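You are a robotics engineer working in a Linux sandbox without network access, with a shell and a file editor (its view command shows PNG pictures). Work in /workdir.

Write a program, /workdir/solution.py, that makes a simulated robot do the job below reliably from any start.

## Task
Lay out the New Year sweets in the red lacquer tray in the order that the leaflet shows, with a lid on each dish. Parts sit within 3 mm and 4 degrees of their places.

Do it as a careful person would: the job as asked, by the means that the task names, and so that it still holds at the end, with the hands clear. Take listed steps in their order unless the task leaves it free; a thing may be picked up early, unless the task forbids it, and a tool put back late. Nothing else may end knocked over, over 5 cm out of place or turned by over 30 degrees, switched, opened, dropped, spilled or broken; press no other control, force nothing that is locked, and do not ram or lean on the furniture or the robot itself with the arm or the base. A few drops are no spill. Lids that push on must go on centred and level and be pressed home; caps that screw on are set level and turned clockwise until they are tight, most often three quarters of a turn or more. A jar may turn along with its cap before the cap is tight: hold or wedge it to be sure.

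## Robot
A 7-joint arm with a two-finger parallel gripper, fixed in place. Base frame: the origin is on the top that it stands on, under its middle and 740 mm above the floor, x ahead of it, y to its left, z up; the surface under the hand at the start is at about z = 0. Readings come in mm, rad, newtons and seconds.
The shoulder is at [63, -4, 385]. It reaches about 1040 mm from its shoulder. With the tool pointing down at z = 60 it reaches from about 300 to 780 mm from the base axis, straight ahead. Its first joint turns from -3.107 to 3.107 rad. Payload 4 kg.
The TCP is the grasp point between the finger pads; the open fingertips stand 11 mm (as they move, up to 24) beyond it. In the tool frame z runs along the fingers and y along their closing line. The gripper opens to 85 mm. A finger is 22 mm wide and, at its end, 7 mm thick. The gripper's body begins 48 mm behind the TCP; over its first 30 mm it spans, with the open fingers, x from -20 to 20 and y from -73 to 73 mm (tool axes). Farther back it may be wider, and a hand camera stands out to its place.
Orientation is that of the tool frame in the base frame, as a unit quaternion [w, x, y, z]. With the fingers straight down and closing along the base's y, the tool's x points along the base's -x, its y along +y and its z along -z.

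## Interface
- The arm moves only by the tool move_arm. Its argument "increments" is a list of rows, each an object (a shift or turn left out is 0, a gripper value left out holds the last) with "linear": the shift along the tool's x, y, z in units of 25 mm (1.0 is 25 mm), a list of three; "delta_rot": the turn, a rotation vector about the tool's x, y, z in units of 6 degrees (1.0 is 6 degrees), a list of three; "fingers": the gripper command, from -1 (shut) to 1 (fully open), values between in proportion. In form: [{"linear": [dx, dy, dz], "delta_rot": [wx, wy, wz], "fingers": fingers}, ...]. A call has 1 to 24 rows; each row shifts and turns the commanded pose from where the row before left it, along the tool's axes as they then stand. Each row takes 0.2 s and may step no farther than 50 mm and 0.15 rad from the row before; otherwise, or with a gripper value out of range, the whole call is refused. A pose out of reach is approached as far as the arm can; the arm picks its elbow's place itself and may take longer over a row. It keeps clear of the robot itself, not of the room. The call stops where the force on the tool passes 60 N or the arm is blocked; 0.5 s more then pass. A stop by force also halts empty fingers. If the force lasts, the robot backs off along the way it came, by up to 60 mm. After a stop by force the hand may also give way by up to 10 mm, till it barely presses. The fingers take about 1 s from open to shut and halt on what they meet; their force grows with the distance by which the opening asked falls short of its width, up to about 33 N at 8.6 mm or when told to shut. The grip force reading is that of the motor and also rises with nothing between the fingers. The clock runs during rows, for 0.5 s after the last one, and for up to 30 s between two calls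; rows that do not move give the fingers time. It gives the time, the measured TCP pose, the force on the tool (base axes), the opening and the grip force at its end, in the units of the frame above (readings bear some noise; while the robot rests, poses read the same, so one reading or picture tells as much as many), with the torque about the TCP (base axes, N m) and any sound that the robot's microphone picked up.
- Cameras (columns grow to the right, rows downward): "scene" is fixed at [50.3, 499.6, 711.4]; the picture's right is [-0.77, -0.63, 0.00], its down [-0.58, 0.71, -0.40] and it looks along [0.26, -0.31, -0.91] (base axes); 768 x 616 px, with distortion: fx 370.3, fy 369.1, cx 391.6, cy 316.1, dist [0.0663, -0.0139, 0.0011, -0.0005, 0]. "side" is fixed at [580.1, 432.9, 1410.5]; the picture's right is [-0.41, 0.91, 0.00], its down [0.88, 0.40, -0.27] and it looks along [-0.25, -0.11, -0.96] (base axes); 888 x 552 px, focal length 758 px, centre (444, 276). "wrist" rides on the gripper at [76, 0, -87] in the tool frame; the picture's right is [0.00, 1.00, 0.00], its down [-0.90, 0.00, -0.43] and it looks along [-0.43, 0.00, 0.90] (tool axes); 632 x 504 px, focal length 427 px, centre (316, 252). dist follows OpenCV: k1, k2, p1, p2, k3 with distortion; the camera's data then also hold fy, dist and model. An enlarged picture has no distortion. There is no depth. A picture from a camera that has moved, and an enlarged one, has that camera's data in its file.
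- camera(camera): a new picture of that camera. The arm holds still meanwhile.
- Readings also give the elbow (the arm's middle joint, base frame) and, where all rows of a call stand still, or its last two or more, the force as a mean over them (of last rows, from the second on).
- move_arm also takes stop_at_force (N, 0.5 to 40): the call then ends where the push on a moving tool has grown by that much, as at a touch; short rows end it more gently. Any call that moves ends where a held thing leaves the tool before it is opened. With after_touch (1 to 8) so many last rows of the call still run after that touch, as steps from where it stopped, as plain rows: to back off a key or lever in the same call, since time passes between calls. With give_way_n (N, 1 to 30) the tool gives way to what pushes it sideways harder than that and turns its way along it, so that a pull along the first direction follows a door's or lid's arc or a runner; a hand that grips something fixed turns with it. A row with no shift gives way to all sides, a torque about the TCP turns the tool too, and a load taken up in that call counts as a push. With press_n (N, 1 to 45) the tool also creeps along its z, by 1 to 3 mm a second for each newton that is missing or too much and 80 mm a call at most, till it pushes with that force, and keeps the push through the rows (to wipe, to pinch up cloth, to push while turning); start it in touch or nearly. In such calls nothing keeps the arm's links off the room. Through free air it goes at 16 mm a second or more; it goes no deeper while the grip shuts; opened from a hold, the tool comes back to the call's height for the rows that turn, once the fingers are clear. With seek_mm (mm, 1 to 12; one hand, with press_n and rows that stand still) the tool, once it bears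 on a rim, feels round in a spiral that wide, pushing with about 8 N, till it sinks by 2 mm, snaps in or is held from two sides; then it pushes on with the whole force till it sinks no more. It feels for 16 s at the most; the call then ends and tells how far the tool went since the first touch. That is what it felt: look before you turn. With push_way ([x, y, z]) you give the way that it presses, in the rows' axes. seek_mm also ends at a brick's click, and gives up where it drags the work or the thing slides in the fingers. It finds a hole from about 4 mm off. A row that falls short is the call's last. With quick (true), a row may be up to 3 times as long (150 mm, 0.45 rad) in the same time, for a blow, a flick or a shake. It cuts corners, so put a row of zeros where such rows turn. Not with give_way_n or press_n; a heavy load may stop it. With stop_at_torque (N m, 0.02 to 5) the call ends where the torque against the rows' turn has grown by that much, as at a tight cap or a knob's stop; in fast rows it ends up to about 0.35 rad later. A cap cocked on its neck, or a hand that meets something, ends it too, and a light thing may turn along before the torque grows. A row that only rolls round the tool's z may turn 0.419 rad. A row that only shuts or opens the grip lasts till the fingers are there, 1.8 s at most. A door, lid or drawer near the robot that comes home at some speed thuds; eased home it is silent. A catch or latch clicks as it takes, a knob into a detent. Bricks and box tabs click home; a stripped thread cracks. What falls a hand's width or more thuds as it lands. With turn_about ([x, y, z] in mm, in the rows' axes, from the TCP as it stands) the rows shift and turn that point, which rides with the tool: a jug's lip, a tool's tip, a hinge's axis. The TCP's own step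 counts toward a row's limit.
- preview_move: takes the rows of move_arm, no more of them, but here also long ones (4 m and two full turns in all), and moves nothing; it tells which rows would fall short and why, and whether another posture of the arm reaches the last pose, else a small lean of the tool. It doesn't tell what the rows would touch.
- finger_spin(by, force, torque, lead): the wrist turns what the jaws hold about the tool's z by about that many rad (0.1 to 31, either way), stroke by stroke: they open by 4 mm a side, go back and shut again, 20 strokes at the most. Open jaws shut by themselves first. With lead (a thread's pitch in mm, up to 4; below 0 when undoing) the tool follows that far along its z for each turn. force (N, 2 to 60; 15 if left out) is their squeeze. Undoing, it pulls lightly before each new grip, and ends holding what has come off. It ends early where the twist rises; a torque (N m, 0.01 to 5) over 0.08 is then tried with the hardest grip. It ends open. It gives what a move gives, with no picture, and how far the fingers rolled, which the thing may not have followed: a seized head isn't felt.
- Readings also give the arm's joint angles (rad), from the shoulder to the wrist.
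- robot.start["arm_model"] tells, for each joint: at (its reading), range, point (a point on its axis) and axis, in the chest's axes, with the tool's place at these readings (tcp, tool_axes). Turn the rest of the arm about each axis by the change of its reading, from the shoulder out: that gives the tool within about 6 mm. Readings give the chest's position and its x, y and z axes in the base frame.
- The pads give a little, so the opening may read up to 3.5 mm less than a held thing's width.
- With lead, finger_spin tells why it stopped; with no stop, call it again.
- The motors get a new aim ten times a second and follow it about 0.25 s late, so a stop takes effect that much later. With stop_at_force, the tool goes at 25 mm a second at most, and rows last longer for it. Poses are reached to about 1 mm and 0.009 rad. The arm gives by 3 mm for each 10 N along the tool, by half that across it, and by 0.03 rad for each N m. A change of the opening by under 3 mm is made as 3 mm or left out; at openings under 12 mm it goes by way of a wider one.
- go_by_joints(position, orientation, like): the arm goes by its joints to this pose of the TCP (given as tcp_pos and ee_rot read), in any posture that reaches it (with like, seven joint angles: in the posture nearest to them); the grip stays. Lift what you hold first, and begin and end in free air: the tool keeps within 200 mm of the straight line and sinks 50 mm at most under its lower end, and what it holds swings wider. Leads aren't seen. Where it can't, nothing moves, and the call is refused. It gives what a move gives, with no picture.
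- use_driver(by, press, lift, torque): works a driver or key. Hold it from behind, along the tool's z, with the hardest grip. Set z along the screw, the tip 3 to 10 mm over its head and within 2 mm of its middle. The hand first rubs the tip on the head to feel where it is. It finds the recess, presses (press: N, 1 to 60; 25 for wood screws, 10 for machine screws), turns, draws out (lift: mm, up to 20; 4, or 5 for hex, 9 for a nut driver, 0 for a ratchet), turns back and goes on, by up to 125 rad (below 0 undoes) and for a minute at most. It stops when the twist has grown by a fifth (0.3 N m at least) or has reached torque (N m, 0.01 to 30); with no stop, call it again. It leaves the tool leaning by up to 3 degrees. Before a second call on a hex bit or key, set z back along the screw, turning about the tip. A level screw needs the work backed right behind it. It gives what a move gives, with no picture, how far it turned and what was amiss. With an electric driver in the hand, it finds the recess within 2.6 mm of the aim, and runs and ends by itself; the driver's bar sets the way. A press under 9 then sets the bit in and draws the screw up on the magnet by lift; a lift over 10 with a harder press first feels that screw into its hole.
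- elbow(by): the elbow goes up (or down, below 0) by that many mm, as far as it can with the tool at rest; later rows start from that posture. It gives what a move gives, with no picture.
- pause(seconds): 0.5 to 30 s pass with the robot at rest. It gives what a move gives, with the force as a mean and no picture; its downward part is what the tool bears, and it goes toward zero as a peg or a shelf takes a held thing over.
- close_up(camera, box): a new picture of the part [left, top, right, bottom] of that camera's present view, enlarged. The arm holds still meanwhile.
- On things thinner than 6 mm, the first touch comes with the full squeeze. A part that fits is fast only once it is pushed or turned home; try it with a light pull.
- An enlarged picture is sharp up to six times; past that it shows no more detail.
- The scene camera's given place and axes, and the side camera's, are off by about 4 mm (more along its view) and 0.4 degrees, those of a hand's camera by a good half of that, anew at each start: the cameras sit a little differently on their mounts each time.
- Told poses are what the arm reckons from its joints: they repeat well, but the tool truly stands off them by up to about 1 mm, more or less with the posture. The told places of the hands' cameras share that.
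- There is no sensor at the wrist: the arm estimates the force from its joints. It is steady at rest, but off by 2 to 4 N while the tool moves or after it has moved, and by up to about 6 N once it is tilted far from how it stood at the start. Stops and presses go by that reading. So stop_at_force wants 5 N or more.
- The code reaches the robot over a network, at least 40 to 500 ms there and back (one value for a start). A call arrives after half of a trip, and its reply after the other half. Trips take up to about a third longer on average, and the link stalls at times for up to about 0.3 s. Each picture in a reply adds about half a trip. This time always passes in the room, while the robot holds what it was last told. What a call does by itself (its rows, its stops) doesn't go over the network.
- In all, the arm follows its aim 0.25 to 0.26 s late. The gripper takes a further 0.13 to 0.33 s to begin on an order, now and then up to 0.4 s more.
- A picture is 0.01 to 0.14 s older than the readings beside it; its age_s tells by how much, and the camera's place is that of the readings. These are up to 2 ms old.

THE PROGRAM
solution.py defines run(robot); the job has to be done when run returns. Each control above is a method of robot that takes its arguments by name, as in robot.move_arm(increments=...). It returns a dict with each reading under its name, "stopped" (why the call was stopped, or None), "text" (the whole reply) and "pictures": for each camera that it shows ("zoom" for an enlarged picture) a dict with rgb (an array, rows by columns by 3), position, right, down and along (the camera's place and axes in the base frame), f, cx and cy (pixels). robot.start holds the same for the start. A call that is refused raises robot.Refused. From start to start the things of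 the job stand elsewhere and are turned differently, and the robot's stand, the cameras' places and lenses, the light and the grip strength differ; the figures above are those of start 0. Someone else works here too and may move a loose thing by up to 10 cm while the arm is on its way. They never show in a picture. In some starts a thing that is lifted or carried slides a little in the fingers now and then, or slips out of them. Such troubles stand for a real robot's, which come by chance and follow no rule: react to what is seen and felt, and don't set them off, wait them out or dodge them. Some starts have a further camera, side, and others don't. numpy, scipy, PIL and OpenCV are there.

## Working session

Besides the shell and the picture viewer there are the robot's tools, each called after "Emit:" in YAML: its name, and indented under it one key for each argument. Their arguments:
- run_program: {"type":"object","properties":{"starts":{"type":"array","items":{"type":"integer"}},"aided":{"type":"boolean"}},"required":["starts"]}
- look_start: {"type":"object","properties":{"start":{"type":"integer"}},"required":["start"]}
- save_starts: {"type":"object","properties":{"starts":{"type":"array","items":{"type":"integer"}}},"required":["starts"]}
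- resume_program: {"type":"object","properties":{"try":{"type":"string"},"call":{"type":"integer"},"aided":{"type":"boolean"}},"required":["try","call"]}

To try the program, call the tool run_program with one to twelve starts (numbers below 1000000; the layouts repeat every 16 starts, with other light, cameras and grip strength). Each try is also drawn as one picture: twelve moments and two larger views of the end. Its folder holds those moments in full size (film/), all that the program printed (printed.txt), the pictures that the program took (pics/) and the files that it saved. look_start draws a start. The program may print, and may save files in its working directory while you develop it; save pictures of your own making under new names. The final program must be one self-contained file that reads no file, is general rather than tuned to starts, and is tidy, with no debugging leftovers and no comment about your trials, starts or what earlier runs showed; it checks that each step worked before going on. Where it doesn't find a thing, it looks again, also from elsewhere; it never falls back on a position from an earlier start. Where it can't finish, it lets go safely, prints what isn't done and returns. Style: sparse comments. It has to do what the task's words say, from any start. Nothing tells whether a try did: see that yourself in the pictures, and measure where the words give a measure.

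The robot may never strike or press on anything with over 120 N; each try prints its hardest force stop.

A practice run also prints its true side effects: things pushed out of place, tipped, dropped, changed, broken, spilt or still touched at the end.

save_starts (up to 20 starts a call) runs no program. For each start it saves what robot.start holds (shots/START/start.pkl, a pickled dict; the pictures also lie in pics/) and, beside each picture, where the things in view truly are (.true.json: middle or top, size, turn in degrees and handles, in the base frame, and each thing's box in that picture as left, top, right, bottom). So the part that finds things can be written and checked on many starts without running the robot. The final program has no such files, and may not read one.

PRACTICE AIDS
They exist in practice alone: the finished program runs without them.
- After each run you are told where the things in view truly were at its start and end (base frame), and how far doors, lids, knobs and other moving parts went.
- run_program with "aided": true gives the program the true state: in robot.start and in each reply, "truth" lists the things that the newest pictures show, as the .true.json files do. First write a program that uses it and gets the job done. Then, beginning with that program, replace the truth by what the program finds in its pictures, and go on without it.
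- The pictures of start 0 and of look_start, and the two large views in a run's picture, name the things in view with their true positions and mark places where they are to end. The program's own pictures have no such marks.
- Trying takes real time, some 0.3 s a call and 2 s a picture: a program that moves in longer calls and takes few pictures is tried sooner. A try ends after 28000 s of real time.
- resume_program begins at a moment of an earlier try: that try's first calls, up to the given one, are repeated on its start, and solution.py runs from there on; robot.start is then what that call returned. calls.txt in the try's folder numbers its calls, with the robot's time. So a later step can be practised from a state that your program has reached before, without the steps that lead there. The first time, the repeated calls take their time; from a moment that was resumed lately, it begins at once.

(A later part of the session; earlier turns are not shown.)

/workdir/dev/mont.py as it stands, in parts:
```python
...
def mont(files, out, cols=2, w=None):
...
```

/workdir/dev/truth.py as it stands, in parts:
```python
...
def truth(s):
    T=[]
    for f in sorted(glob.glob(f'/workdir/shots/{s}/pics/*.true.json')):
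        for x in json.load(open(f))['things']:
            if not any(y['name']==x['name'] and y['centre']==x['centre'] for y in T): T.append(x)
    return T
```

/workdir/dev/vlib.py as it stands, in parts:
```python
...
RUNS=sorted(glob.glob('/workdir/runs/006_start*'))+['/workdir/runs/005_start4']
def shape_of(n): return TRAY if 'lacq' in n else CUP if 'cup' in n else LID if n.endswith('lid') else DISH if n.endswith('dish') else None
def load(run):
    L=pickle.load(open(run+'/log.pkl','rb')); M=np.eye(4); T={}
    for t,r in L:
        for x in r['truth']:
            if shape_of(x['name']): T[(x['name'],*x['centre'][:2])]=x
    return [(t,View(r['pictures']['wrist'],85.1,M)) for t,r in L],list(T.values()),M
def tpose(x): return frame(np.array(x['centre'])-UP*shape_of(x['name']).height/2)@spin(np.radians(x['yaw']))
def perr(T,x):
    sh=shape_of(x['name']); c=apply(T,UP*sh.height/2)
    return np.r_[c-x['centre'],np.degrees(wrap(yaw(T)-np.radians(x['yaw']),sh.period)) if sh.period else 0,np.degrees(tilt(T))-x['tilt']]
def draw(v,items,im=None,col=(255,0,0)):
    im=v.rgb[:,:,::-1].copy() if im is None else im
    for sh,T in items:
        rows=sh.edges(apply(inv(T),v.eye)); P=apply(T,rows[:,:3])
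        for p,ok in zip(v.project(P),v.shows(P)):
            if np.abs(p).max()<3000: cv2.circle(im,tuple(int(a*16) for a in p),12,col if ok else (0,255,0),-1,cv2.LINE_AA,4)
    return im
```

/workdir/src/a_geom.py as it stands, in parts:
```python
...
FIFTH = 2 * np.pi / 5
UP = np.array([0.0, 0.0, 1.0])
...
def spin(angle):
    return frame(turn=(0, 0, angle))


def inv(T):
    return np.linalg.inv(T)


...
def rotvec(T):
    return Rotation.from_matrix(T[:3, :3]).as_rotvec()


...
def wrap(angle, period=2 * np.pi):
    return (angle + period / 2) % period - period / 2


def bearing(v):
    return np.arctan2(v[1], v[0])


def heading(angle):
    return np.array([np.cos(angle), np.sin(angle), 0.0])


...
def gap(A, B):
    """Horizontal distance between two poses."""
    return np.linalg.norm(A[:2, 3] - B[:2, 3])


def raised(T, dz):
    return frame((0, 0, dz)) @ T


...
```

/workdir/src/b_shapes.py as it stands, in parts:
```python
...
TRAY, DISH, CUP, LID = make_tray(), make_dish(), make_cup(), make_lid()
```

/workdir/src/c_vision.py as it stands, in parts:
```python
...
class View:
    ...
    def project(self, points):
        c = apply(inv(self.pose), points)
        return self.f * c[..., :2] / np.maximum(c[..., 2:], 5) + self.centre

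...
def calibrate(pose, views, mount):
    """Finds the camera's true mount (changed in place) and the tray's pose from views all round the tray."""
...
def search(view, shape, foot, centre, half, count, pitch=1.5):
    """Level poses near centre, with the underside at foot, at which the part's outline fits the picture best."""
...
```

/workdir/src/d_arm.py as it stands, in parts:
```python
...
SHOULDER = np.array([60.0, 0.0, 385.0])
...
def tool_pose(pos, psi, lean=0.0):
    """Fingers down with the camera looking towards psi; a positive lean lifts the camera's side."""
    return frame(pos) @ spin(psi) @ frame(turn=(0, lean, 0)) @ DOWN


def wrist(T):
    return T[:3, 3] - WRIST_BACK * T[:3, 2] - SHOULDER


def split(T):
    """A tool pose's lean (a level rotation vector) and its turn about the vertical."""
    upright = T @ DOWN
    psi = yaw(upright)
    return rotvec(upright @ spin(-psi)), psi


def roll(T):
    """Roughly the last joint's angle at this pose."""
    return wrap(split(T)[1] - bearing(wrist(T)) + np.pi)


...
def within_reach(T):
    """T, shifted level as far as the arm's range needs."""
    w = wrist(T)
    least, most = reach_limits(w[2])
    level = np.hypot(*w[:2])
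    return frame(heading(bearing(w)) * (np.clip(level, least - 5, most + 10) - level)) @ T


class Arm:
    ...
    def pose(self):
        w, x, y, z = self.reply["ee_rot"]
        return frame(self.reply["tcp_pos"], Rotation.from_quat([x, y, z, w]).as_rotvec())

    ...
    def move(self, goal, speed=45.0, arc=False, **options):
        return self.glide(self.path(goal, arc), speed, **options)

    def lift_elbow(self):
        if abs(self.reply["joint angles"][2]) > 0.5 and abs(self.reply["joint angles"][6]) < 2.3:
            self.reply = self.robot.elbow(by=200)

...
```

```bash
cd /workdir && cat dev/vlib.py dev/truth.py dev/mont.py dev/collect.py dev/t1.py; ls runs; ls dev
```

```text
import sys, pickle, glob, time
sys.path.insert(0,'/workdir/dev')
from mont import mont
from truth import truth
exec(''.join(open('/workdir/src/'+f).read() for f in ('a_geom.py','b_shapes.py','c_vision.py','d_arm.py')).replace('        pull = np.c_','        self.rows, self.str = rows, weight\n        pull = np.c_'))
np.set_printoptions(precision=2,suppress=True,linewidth=200)
RUNS=sorted(glob.glob('/workdir/runs/006_start*'))+['/workdir/runs/005_start4']
def shape_of(n): return TRAY if 'lacq' in n else CUP if 'cup' in n else LID if n.endswith('lid') else DISH if n.endswith('dish') else None
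def load(run):
    L=pickle.load(open(run+'/log.pkl','rb')); M=np.eye(4); T={}
    for t,r in L:
        for x in r['truth']:
            if shape_of(x['name']): T[(x['name'],*x['centre'][:2])]=x
    return [(t,View(r['pictures']['wrist'],85.1,M)) for t,r in L],list(T.values()),M
def tpose(x): return frame(np.array(x['centre'])-UP*shape_of(x['name']).height/2)@spin(np.radians(x['yaw']))
def perr(T,x):
    sh=shape_of(x['name']); c=apply(T,UP*sh.height/2)
    return np.r_[c-x['centre'],np.degrees(wrap(yaw(T)-np.radians(x['yaw']),sh.period)) if sh.period else 0,np.degrees(tilt(T))-x['tilt']]
def draw(v,items,im=None,col=(255,0,0)):
    im=v.rgb[:,:,::-1].copy() if im is None else im
    for sh,T in items:
        rows=sh.edges(apply(inv(T),v.eye)); P=apply(T,rows[:,:3])
        for p,ok in zip(v.project(P),v.shows(P)):
            if np.abs(p).max()<3000: cv2.circle(im,tuple(int(a*16) for a in p),12,col if ok else (0,255,0),-1,cv2.LINE_AA,4)
    return im
import json,glob,numpy as np
def truth(s):
    T=[]
    for f in sorted(glob.glob(f'/workdir/shots/{s}/pics/*.true.json')):
        for x in json.load(open(f))['things']:
            if not any(y['name']==x['name'] and y['centre']==x['centre'] for y in T): T.append(x)
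    return T
import sys, cv2, numpy as np
def mont(files, out, cols=2, w=None):
    ims=[cv2.imread(f) if isinstance(f,str) else f for f in files]
    if w: ims=[cv2.resize(i,(w,int(i.shape[0]*w/i.shape[1])),interpolation=cv2.INTER_AREA) for i in ims]
    H=max(i.shape[0] for i in ims); W=max(i.shape[1] for i in ims)
    rows=(len(ims)+cols-1)//cols
    M=np.zeros((H*rows,W*cols,3),np.uint8)
    for k,i in enumerate(ims):
        M[k//cols*H:k//cols*H+i.shape[0],k%cols*W:k%cols*W+i.shape[1]]=i
    cv2.imwrite(out,M)
if __name__=='__main__':
    mont(sys.argv[4:],sys.argv[1],int(sys.argv[2]),int(sys.argv[3]) or None)

import pickle
def run(robot):
    arm = Arm(robot); log = []
    truth = {}; out = open('out.txt', 'w'); np.set_printoptions(suppress=True, linewidth=200)
    def note(r):
        for x in r.get('truth', []):
            truth[(x['name'], tuple(x['centre'][:2]))] = x
    def shot(tag):
        r = robot.camera(camera='wrist'); note(r)
        log.append((tag, r))
    def go(T):
        why = arm.move(T, arc=T[2, 3] > 300)
        print(T[:3, 3].round(), why, offset(T, arm.pose).round(3), np.round(arm.reply['joint angles'], 2), round(roll(T), 2), round(reach_margin(T)), arm.reply['t'], file=out)
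        q = arm.reply['joint angles']; arm.lift_elbow()
        if q != arm.reply['joint angles']: print('   elbow', arm.reply['joint angles'], offset(arm.aim, arm.pose).round(3), arm.reply['t'], arm.reply['stopped'], file=out)
        out.flush()
    note(robot.start)
    go(within_reach(raised(arm.aim, 375 - arm.aim[2, 3])))
    for az in np.radians([88, 62, 36, 10, -17, -46, -78]):
        eye = SHOULDER * (1, 1, 0) + 430 * heading(az) + 480 * UP
        T = tool_pose((0, 0, 0), az - np.pi / 2, LOOK_DOWN)
        go(frame(eye - apply(T, CAMERA[:3, 3])) @ T)
        shot('survey')
    things = list(truth.values())
    C = np.array([x for x in things if 'lacquer' in x['name']][0]['centre'])
    az = bearing(C - SHOULDER)
    go(within_reach(tool_pose(C + 360 * UP, az - np.pi / 2, LOOK_DOWN)))
    for r in (2.0, 0.0, -2.0):
        psi = az + np.pi + r
        go(within_reach(tool_pose(C + 150 * UP - 25 * heading(psi), psi)))
        shot('tray')
    for x in sorted(things, key=lambda x: -bearing(np.array(x['centre']) - SHOULDER)):
        if not (x['name'].endswith(('dish', 'cup', 'lid'))): continue
        C = np.array(x['centre']); top = C[2] + x['size'][2] / 2
        az = bearing(C - SHOULDER)
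        best = None
        for flip in (-1, 1):
            for lean in np.arange(-0.5, 0.51, 0.1):
                psi = np.radians(x['yaw']) + flip * np.pi / 2 if 'dish' in x['name'] else az + np.pi + flip * 2.4
                T = tool_pose((C[0], C[1], top + 85), psi, lean)
                c = abs(lean) + max(0, -reach_margin(T)) * .05 + max(0, abs(roll(T)) - 2.6) * 2
                if best is None or c < best[0]: best = (c, T)
        go(best[1])
        shot(x['name'] + ' %d %d' % tuple(C[:2]))
    pickle.dump(log, open('log.pkl', 'wb'))
from vlib import *
ims=[]
for run in RUNS:
    V,T,M=load(run)
    tr=[x for x in T if 'lacq' in x['name']][0]
    t0=time.time()
    f=calibrate(tpose(tr)@spin(np.pi/2+FIFTH/2),[v for t,v in V if t=='tray'],M)
    print(run[-7:],'mount',M[:3,3],np.degrees(rotvec(M)),'tray',perr(f.pose@spin(-np.pi/2-FIFTH/2),tr),round(f.score,2),round(time.time()-t0,2))
    for t,v in V:
        if t in('tray','survey'): continue
        x=[x for x in T if t.startswith(x['name']) and abs(x['centre'][0]-int(t.split()[-2]))+abs(x['centre'][1]-int(t.split()[-1]))<4][0]
        sh=shape_of(x['name']); t0=time.time()
        f=fit(sh,tpose(x),[v],4,[30,30,8,.2,.2,.5])
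        e=perr(f.pose,x); bad=np.abs(e).max()>1.6 or f.score<.7
        if bad or run.endswith('17'): print('   ',t.split()[0],x['tilt'],e,round(f.score,2),round(f.share,2),round(time.time()-t0,2),'BAD'*int(bad))
        if bad: 
            im=draw(v,[(sh,f.pose)]); im[cv2.morphologyEx(v.free,cv2.MORPH_GRADIENT,np.ones((2,2)))>0]=(0,0,255); ims.append(im[80:,100:532])
if ims: mont(ims[:6],'/workdir/dev/v.png',3)
002_start2
003_start0
004_start0
005_start2
005_start4
006_start17
006_start18
006_start19
006_start22
006_start24
006_start26
006_start31
a1.py
ba.pkl
collect.py
exlib.py
m0.png
m1.png
m2.png
m3.png
mont.py
shapefit.py
t1.py
t2.py
t3.py
truth.py
v.png
v2.png
vlib.py
w.png
```

View /workdir/start0/pics/000_scene.png

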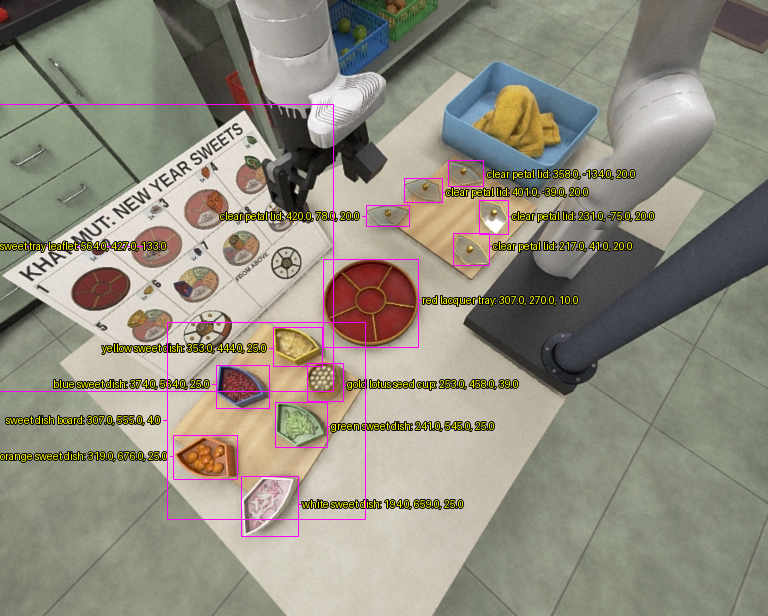

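```bash
cd /workdir/dev && cat > s1.py <<'E'
from vlib import *
V,T,M=load(RUNS[0])
mont([v.rgb[:,:,::-1] for t,v in V if t=='survey']+[v.rgb[:,:,::-1] for t,v in V if t=='tray'][:2],'v.png',3,520)
for x in T: print(x)
E
python s1.py | cut -c1-260 | head -5
```

```text
{'name': 'red lacquer tray', 'centre': [345.0, -116.0, 10.0], 'size': [198.0, 198.0, 20.0], 'yaw': -38.0, 'tilt': 0, 'foot_top_z': [0.0, 20.0]}
{'name': 'white sweet dish', 'centre': [534.0, 255.0, 25.0], 'size': [57.0, 103.0, 34.0], 'yaw': -136.0, 'tilt': 0, 'foot_top_z': [8.0, 42.0]}
{'name': 'clear petal lid', 'centre': [258.0, -293.0, 19.0], 'size': [57.0, 103.0, 23.0], 'yaw': -10.0, 'tilt': 10, 'foot_top_z': [-3.0, 41.0]}
{'name': 'orange sweet dish', 'centre': [640.0, 122.0, 25.0], 'size': [57.0, 103.0, 34.0], 'yaw': -141.0, 'tilt': 0, 'foot_top_z': [8.0, 42.0]}
{'name': 'clear petal lid', 'centre': [151.0, -376.0, 20.0], 'size': [57.0, 103.0, 23.0], 'yaw': -138.0, 'tilt': 0, 'foot_top_z': [8.0, 31.0]}
```

View /workdir/dev/v.png

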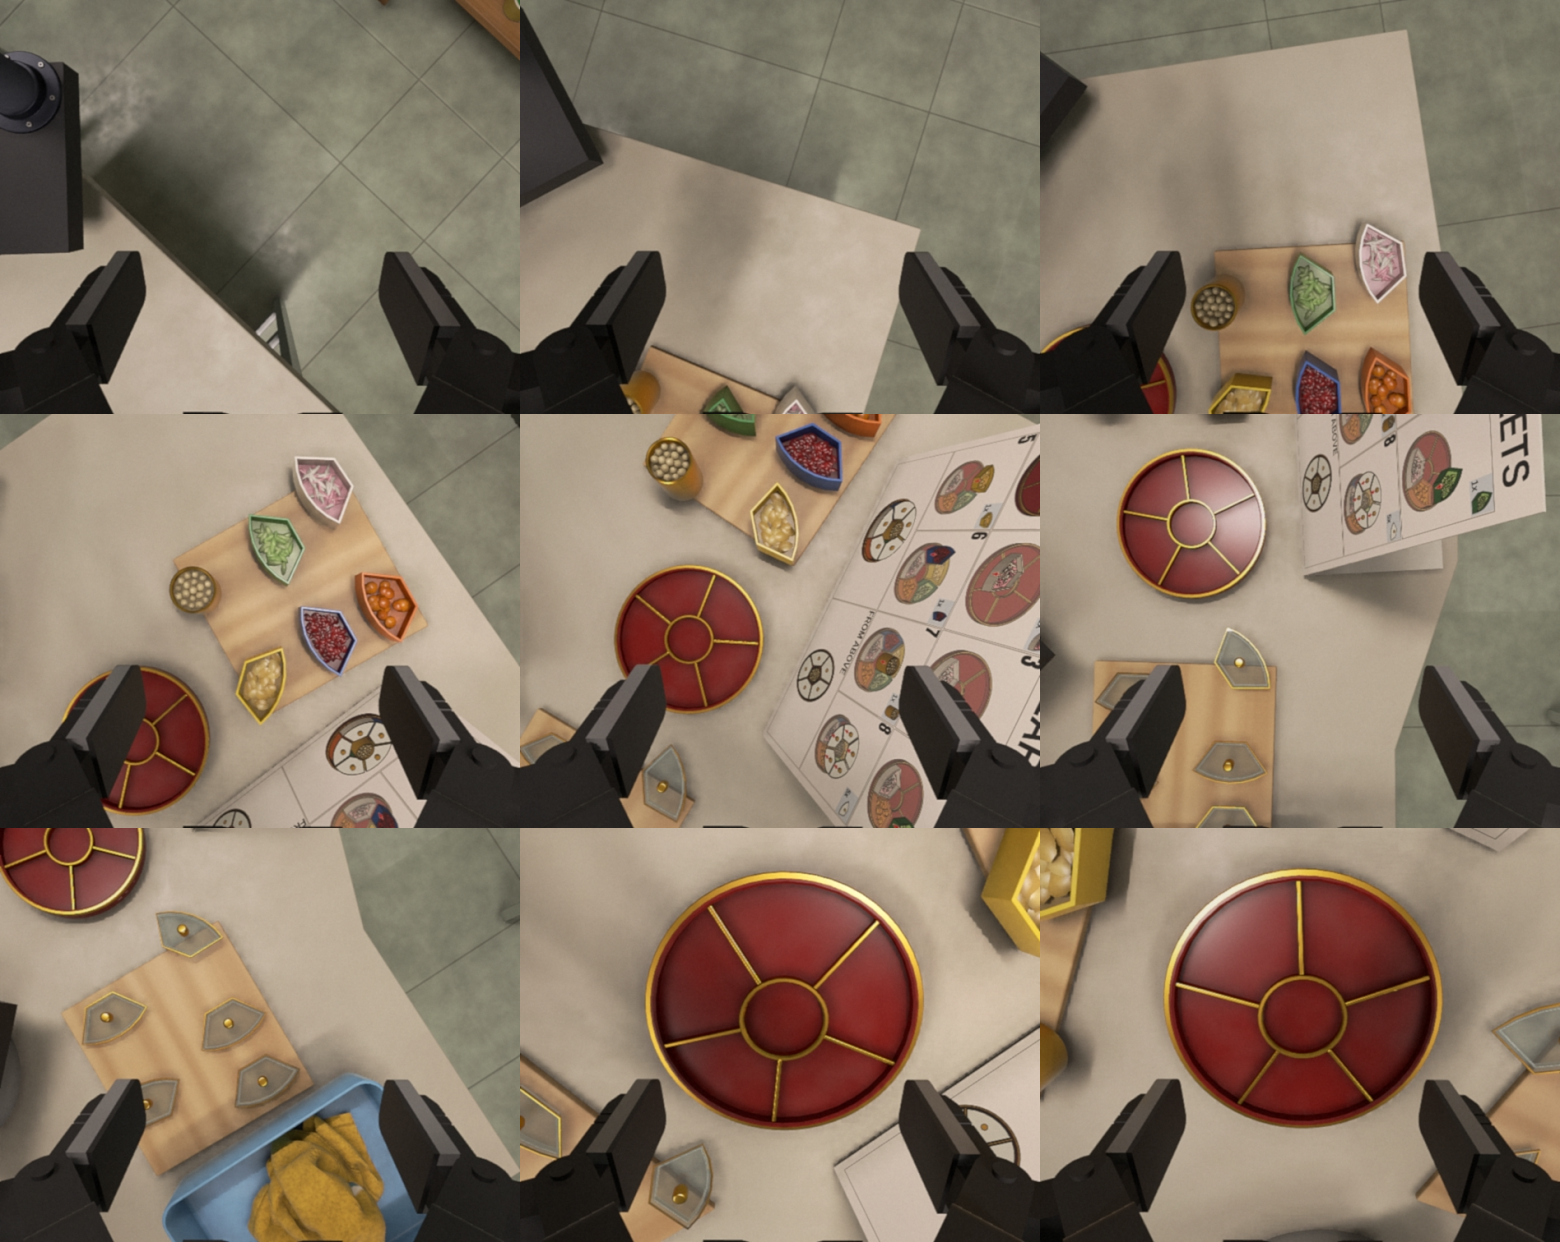

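```bash
cd /workdir/dev && cat > s2.py <<'E'
from vlib import *
for run in RUNS[:8]:
    V,T,M=load(run)
    S=[v for t,v in V if t=='survey']
    tr=[x for x in T if 'lacq' in x['name']][0]
    t0=time.time()
    c=[(f,v) for v in S for f in search(v,TRAY,0,v.eye,240,1,3.0)]
    c.sort(key=lambda a:-a[0].score)
    print(run[-7:],'tray',[(round(float(f.score),2),int(gap(f.pose,tpose(tr)))) for f,v in c],round(time.time()-t0,1))
    calibrate(tpose(tr)@spin(np.pi/2+FIFTH/2),[v for t,v in V if t=='tray'],M)
    for sh in (DISH,LID,CUP):
        t0=time.time()
        c=[(f,v) for v in S for f in search(v,sh,8,v.eye,260,8,2.0)]
        X=[x for x in T if shape_of(x['name']) is sh]
        def ok(f,x): 
            e=perr(f.pose,x); return np.hypot(*e[:2])<12 and abs(e[3])<12
        best=[max([f.score for f,v in c if ok(f,x)]+[0]) for x in X]
        false=sorted([f.score for f,v in c if not any(gap(f.pose,tpose(x))<35 for x in T if shape_of(x['name']) is not TRAY)])[::-1][:4]
        print('   ',sh.name,np.array(best),'false',np.array(false),round(time.time()-t0,1))
E
python s2.py
```

```text
start17 tray [(0.7, 4), (0.64, 4), (0.4, 8), (0.19, 203), (0.17, 306), (0.13, 493), (0.13, 347)] 0.2
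    dish [0.74 0.74 0.67 0.72 0.77] false [0.71 0.65 0.65 0.63] 0.7
    lid [0.6  0.58 0.62 0.57 0.  ] false [0.7  0.65 0.6  0.6 ] 0.7
    cup [0.69] false [0.69 0.69 0.48 0.47] 0.1
start18 tray [(0.71, 3), (0.66, 0), (0.59, 2), (0.23, 569), (0.21, 568), (0.2, 354), (0.19, 540)] 0.2
    dish [0.   0.   0.74 0.74 0.78] false [0.68 0.66 0.64 0.64] 0.7
    lid [0.6  0.64 0.64 0.65 0.61] false [0.66 0.62 0.61 0.6 ] 0.7
    cup [0.65] false [0.75 0.71 0.67 0.54] 0.2
start19 tray [(0.74, 1), (0.64, 1), (0.25, 601), (0.19, 292), (0.19, 258), (0.13, 446), (0.11, 584)] 0.2
    dish [0.58 0.74 0.76 0.77 0.81] false [0.7  0.67 0.65 0.65] 0.7
    lid [0.59 0.63 0.61 0.64 0.63] false [0.67 0.63 0.63 0.62] 0.7
    cup [0.68] false [0.77 0.76 0.69 0.46] 0.1
start22 tray [(0.72, 1), (0.53, 2), (0.29, 21), (0.24, 564), (0.17, 281), (0.16, 630), (0.11, 379)] 0.2
    dish [0.74 0.   0.71 0.75 0.79] false [0.65 0.65 0.64 0.63] 0.7
    lid [0.66 0.63 0.46 0.62 0.61] false [0.61 0.6  0.6  0.6 ] 0.7
    cup [0.7] false [0.76 0.71 0.45 0.45] 0.1
start24 tray [(0.73, 2), (0.67, 1), (0.56, 1), (0.33, 4), (0.22, 574), (0.22, 595), (0.2, 548)] 0.2
    dish [0.   0.   0.75 0.73 0.8 ] false [0.69 0.69 0.67 0.67] 0.7
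    lid [0.59 0.62 0.65 0.67 0.62] false [0.67 0.66 0.63 0.63] 0.7
    cup [0.67] false [0.77 0.76 0.7  0.57] 0.2
start26 tray [(0.73, 1), (0.65, 1), (0.34, 6), (0.19, 212), (0.19, 209), (0.13, 497), (0.1, 642)] 0.2
    dish [0.63 0.75 0.72 0.73 0.79] false [0.68 0.68 0.66 0.66] 0.7
    lid [0.64 0.63 0.65 0.64 0.4 ] false [0.66 0.66 0.65 0.62] 0.7
    cup [0.69] false [0.74 0.73 0.68 0.48] 0.1
start31 tray [(0.74, 1), (0.67, 3), (0.6, 4), (0.32, 8), (0.25, 615), (0.22, 615), (0.19, 269)] 0.2
    dish [0.74 0.75 0.77 0.74 0.77] false [0.7  0.68 0.67 0.66] 0.7
    lid [0.63 0.62 0.66 0.   0.65] false [0.68 0.66 0.63 0.63] 0.7
    cup [0.69] false [0.78 0.74 0.57 0.47] 0.1
_start4 tray [(0.73, 2), (0.64, 3), (0.58, 5), (0.28, 10), (0.26, 545), (0.24, 262), (0.22, 540)] 0.2
    dish [0.64 0.   0.72 0.74 0.8 ] false [0.68 0.67 0.67 0.67] 0.7
    lid [0.67 0.63 0.68 0.72 0.68] false [0.67 0.66 0.64 0.64] 0.7
    cup [0.74] false [0.76 0.76 0.57 0.53] 0.2
```

```bash
cd /workdir/dev && cat > s3.py <<'E'
from vlib import *
V,T,M=load(RUNS[1])
S=[v for t,v in V if t=='survey']
tr=[x for x in T if 'lacq' in x['name']][0]
calibrate(tpose(tr)@spin(np.pi/2+FIFTH/2),[v for t,v in V if t=='tray'],M)
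ims=[]
for v in S[:6]:
    im=None
    for sh,col in ((DISH,(255,0,0)),(CUP,(0,0,255))):
        c=search(v,sh,8,v.eye,260,8 if sh is DISH else 2,2.0)
        im=draw(v,[(sh,f.pose) for f in c],im,col)
        for f in c: cv2.putText(im,'%.2f'%f.score,tuple(v.project(f.pose[:3,3]).astype(int)),0,.5,(0,0,0),2)
    ims.append(im)
mont(ims,'v.png',3,560)
E
python s3.py
```

```text
(no output)
```

View /workdir/dev/v.png

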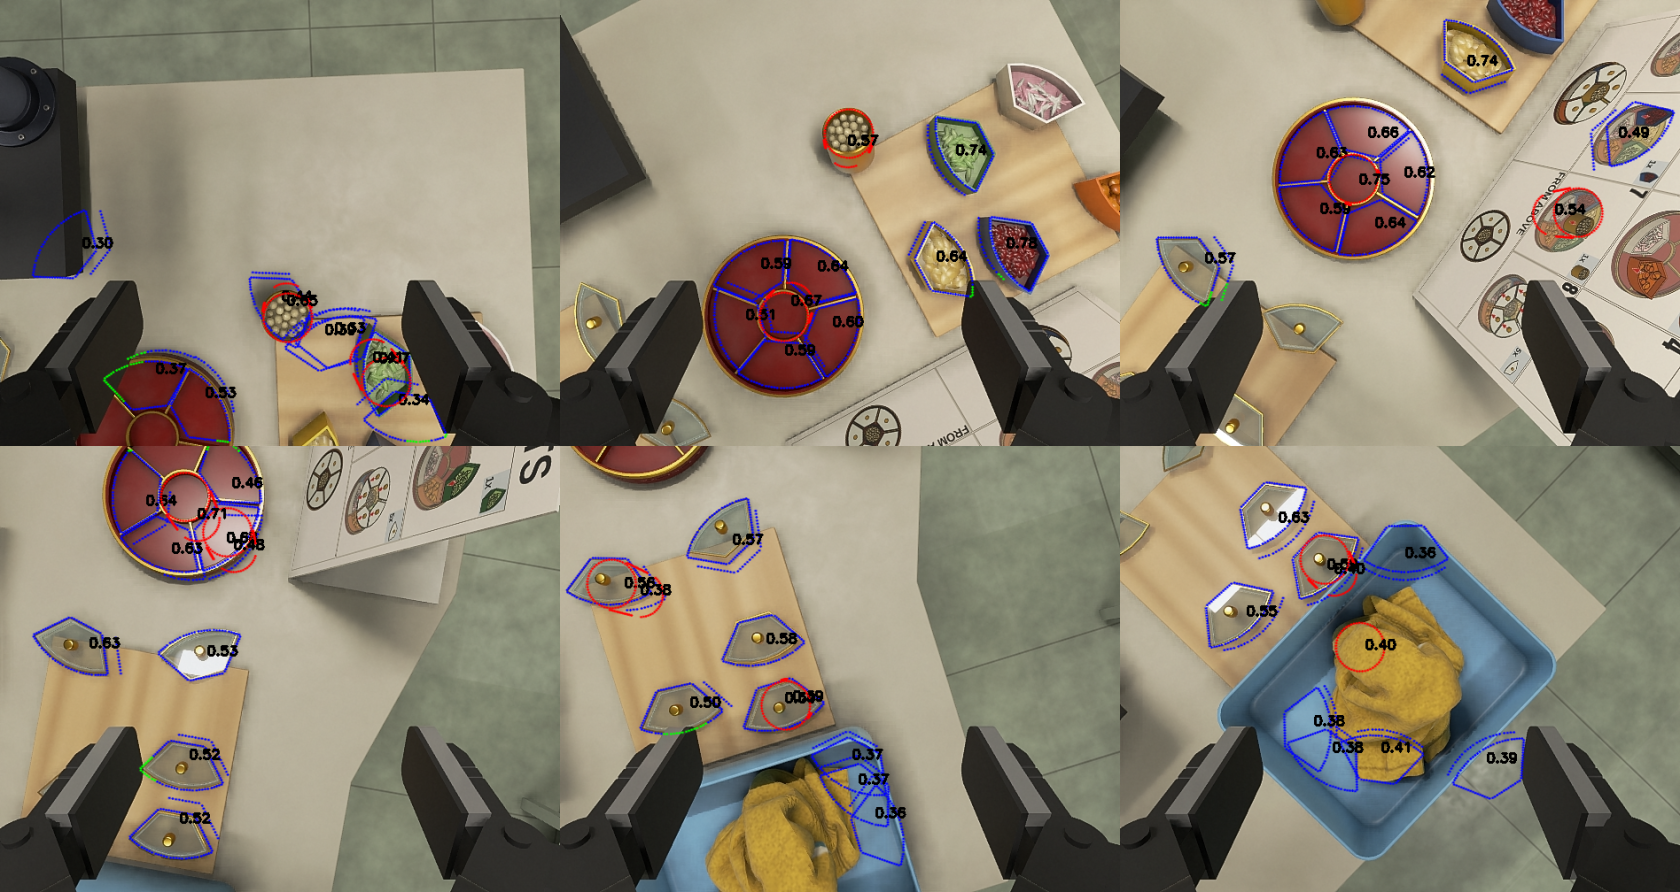

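```bash
cd /workdir/dev && cat > s4.py <<'E'
from vlib import *
s=pickle.load(open('/workdir/shots/0/start.pkl','rb'))
print([ (j['range']) for j in s['arm_model']['joints']] if 'joints' in s['arm_model'] else s['arm_model'])
for k in range(16):
    T=truth(k)
    tr=[x for x in T if 'lacq' in x['name']][0]; lf=[x for x in T if 'leaf' in x['name']]
    tg=[x for x in T if 'trug' in x['name']]
    C=np.array(tr['centre']); 
    D=np.mean([x['centre'] for x in T if x['name'].endswith('dish')],0); L=np.mean([x['centre'] for x in T if x['name'].endswith('lid')],0)
    print(k,len([x for x in T if shape_of(x['name'])]),'r',int(np.hypot(*(C-SHOULDER)[:2])),'yaw',tr['yaw'],'leaf',[(l['yaw'],round(np.degrees(bearing(C-l['centre'])))) for l in lf],'perp',round(np.degrees(wrap(bearing(L-D)-np.pi/2))),'tobase',round(np.degrees(bearing(SHOULDER-C))),'trug',[(x['centre'],x['yaw']) for x in tg])
print({x['name']:x['size'] for x in T})
E
python s4.py
```

```text
{'at': [0.67056, 0.31643, -0.16074, 1.75842, 0.05655, 1.07093, 2.29022], 'range': [[-3.05433, 3.05433], [-2.19911, 2.19911], [-3.05433, 3.05433], [0.03491, 2.53073], [-3.05433, 3.05433], [-2.04204, 2.04204], [-3.05433, 3.05433]], 'point': [[60.0, 0.0, -128.3], [63.3, -4.2, 0.0], [118.6, 31.5, 200.0], [165.2, 76.5, 400.2], [281.2, 218.3, 300.7], [342.4, 288.3, 250.0], [342.3, 288.5, 82.5]], 'axis': [[0.0, 0.0, 1.0], [-0.6214, 0.7835, 0.0], [-0.2438, -0.1933, -0.9504], [-0.7325, 0.6789, 0.0498], [-0.579, -0.6598, 0.4789], [-0.7516, 0.6596, 0.0001], [-0.0002, -0.0005, 1.0]], 'slides': [False, False, False, False, False, False, False], 'tcp': [342.4, 288.6, -59.5], 'tool_axes': [[-1.0, 0.0009, -0.0002], [0.0009, 1.0, 0.0005], [0.0002, 0.0005, -1.0]]}
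0 12 r 365 yaw -97.0 leaf [(-90.0, -149)] perp -177 tobase -132 trug []
1 12 r 307 yaw -38.0 leaf [(-133.0, 166)] perp 137 tobase 158 trug []
2 12 r 379 yaw -85.0 leaf [(-90.0, -150)] perp -180 tobase -136 trug []
3 12 r 337 yaw -150.0 leaf [] perp 139 tobase 175 trug []
4 12 r 290 yaw 74.0 leaf [(-90.0, -144)] perp -176 tobase -139 trug []
5 12 r 365 yaw -96.0 leaf [(-93.0, -161)] perp -177 tobase -131 trug []
6 12 r 301 yaw 128.0 leaf [(-134.0, 171)] perp 132 tobase 171 trug []
7 12 r 319 yaw -94.0 leaf [(-91.0, -149)] perp 179 tobase -143 trug []
8 12 r 348 yaw -98.0 leaf [(-90.0, -149)] perp 179 tobase -131 trug []
9 12 r 331 yaw -88.0 leaf [] perp 179 tobase -141 trug []
10 12 r 296 yaw -142.0 leaf [(-135.0, 170)] perp 134 tobase 155 trug []
11 12 r 293 yaw 60.0 leaf [] perp 178 tobase -140 trug []
12 12 r 386 yaw 80.0 leaf [(-90.0, -151)] perp -178 tobase -133 trug []
13 12 r 323 yaw -107.0 leaf [(-90.0, -139)] perp -179 tobase -135 trug []
14 12 r 303 yaw -117.0 leaf [(-135.0, -180)] perp 137 tobase 157 trug []
15 12 r 281 yaw -2.0 leaf [(-90.0, -152)] perp 178 tobase -129 trug []
{'red lacquer tray': [198.0, 198.0, 20.0], 'white sweet dish': [57.0, 103.0, 34.0], 'clear petal lid': [57.0, 103.0, 23.0], 'orange sweet dish': [57.0, 103.0, 34.0], 'green sweet dish': [57.0, 103.0, 34.0], 'yellow sweet dish': [57.0, 103.0, 34.0], 'blue sweet dish': [57.0, 103.0, 34.0], 'gold lotus seed cup': [56.0, 56.0, 62.0], 'sweet dish board': [260.0, 250.0, 8.0], 'sweet tray leaflet': [420.0, 193.0, 265.0]}
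```

```bash
cd /workdir && cat > dev/probe.py <<'E'

def rows_of(at, poses):
    rows = []
    for T in poses:
        step = inv(at) @ T
        rows.append({"linear": (step[:3, 3] / 25).tolist(), "delta_rot": (rotvec(step) / np.radians(6)).tolist()})
        at = T
    return rows

def run(robot):
    import time
    arm = Arm(robot)
    arm.move(within_reach(raised(arm.aim, 375 - arm.aim[2, 3])))
    az = 0.9
    P = lambda r, z, rl, lean=0: tool_pose(SHOULDER * (1, 1, 0) + r * heading(az) + z * UP, az + np.pi + rl, lean)
    for rl in (1.57, 2.9):
        arm.move(P(330, 200, rl), arc=True); arm.lift_elbow()
        print(np.round(arm.reply['joint angles'], 2))
        t0 = time.time()
        for r in (250, 245, 240, 235, 230, 225):
            print(rl, r, robot.preview_move(increments=rows_of(arm.aim, [P(r, 100, rl), P(r, 47, rl)]))['text'][:170])
        print(time.time() - t0)
    for rl in (3.1, 3.3, 3.5, 3.8):
        for r in (260, 450):
            print(rl, r, robot.preview_move(increments=rows_of(arm.aim, [P(r, 100, rl), P(r, 47, rl)]))['text'][:170])
    arm.move(P(330, 200, 1.57), arc=True); arm.lift_elbow()
    for lean in (0.3, -0.3, 0.45, -0.45):
        T = P(218, 47, 1.57, lean)
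        r = robot.preview_move(increments=rows_of(arm.aim, [raised(T, 100), T]))
        print(lean, round(np.linalg.norm(wrist(T))), r['text'][:170])
    print(r.keys())
    for lean in (0.45, -0.45):
        arm.move(P(330, 200, 1.57), arc=True); arm.lift_elbow()
        T = P(218, 150, 1.57, lean)
        print(arm.move(T, arc=True), np.round(arm.reply['joint angles'], 2), round(roll(T), 2), arm.reply['elbow'])
E
cat src/a_geom.py src/b_shapes.py src/c_vision.py src/d_arm.py dev/probe.py > solution.py
```

```text
(no output)
```

Emit:
run_program:
  starts: [0]
  aided: true

```text
start 0: the program ran to its end; ended at 22 s after 32 calls; force stops 0; side effects: none; picture: runs/007_start0/film.png
truly, at the start (base frame, mm): red lacquer tray middle [307.0, 270.0, 10.0], turned -97.0 degrees; white sweet dish middle [194.0, 659.0, 25.0], turned 179.0 degrees; clear petal lid middle [420.0, 78.0, 20.0], turned -50.0 degrees; orange sweet dish middle [319.0, 676.0, 25.0], turned 109.0 degrees; clear petal lid middle [401.0, -39.0, 20.0], turned 99.0 degrees; green sweet dish middle [241.0, 545.0, 25.0], turned -82.0 degrees; clear petal lid middle [358.0, -134.0, 20.0], turned -92.0 degrees; yellow sweet dish middle [353.0, 444.0, 25.0], turned -76.0 degrees; clear petal lid middle [217.0, 41.0, 20.0], turned -102.0 degrees; blue sweet dish middle [374.0, 564.0, 25.0], turned -82.0 degrees; clear petal lid middle [231.0, -75.0, 20.0], turned 55.0 degrees; gold lotus seed cup middle [253.0, 458.0, 39.0], turned -82.0 degrees; sweet tray leaflet middle [564.0, 427.0, 133.0], turned -90.0 degrees; sweet dish board middle [307.0, 555.0, 4.0], turned -82.0 degrees
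truly, at the end (base frame, mm): red lacquer tray middle [307.0, 270.0, 10.0], turned -97.0 degrees; white sweet dish middle [194.0, 659.0, 25.0], turned 179.0 degrees; clear petal lid middle [420.0, 78.0, 20.0], turned -50.0 degrees; orange sweet dish middle [319.0, 676.0, 25.0], turned 109.0 degrees; clear petal lid middle [401.0, -39.0, 20.0], turned 99.0 degrees; green sweet dish middle [241.0, 545.0, 25.0], turned -82.0 degrees; clear petal lid middle [358.0, -134.0, 20.0], turned -92.0 degrees; yellow sweet dish middle [353.0, 444.0, 25.0], turned -76.0 degrees; clear petal lid middle [217.0, 41.0, 20.0], turned -102.0 degrees; blue sweet dish middle [374.0, 564.0, 25.0], turned -82.0 degrees; clear petal lid middle [231.0, -75.0, 20.0], turned 55.0 degrees; gold lotus seed cup middle [253.0, 458.0, 39.0], turned -82.0 degrees; dish lid board middle [294.0, -44.0, 4.0], turned -92.0 degrees; sweet dish board middle [307.0, 555.0, 4.0], turned -82.0 degrees; sweet tray leaflet middle [564.0, 427.0, 133.0], turned -90.0 degrees
[ 0.87  0.39 -0.04  2.17  0.03  0.58  1.54]
1.57 250 every row is in reach
1.57 245 every row is in reach
1.57 240 every row is in reach
1.57 235 every row is in reach
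1.57 230 every row is in reach
1.57 225 would fall short: row 1, 2 (row 1: joint 4 at its end (1 is at the shoulder); short by 21.0 mm and 0.0 rad; no clear posture reaches the last pose from here; it does with
1.772669792175293
[ 0.57  0.43 -0.42  2.17  0.31  0.6   2.59]
2.9 250 every row is in reach
2.9 245 every row is in reach
2.9 240 every row is in reach
2.9 235 every row is in reach
2.9 230 every row is in reach
2.9 225 would fall short: row 1, 2 (row 1: joint 4 at its end (1 is at the shoulder); short by 20.0 mm and 0.0 rad; no clear posture reaches the last pose from here; it does with
2.090803384780884
3.1 260 every row is in reach
3.1 450 every row is in reach
3.3 260 every row is in reach
3.3 450 every row is in reach
3.5 260 every row is in reach
3.5 450 every row is in reach
3.8 260 every row is in reach
3.8 450 every row is in reach
0.3 240 every row is in reach
-0.3 240 every row is in reach
0.45 263 every row is in reach
-0.45 263 would fall short: row 2 (row 2: the arm would meet the robot's body; short by 5.0 mm and 0.0 rad; no clear posture reaches the last pose from here; it does with the tool 
dict_keys(['stopped', 'text', 'would fall short', 'truth', 'pictures'])
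None [-0.04  0.63 -0.51  2.47 -0.33  0.34  2.38] 2.12 [304.8, -15.0, 726.2]
None [1.8  0.59 0.48 2.5  0.43 0.34 0.67] 1.02 [10.9, 231.8, 732.1]
```

```bash
cd /workdir/dev && cat > s5.py <<'E'
from vlib import *
ims=[]
for kind in ('gold','clear'):
  for run in RUNS:
    V,T,M=load(run)
    tr=[x for x in T if 'lacq' in x['name']][0]
    calibrate(tpose(tr)@spin(np.pi/2+FIFTH/2),[v for t,v in V if t=='tray'],M)
    t,v=[(t,v) for t,v in V if t.startswith(kind)][0]
    x=[x for x in T if t.startswith(x['name']) and abs(x['centre'][0]-int(t.split()[-2]))+abs(x['centre'][1]-int(t.split()[-1]))<4][0]
    c=v.project(np.array(x['centre'])+UP*(10 if kind=='gold' else 0))
    h=115 if kind=='gold' else 130
    ims.append(cv2.resize(cv2.getRectSubPix(v.rgb[:,:,::-1].copy(),(2*h,2*h),tuple(c)),(380,380),interpolation=cv2.INTER_CUBIC))
mont(ims,'v.png',4)
E
python s5.py
```

```text
(no output)
```

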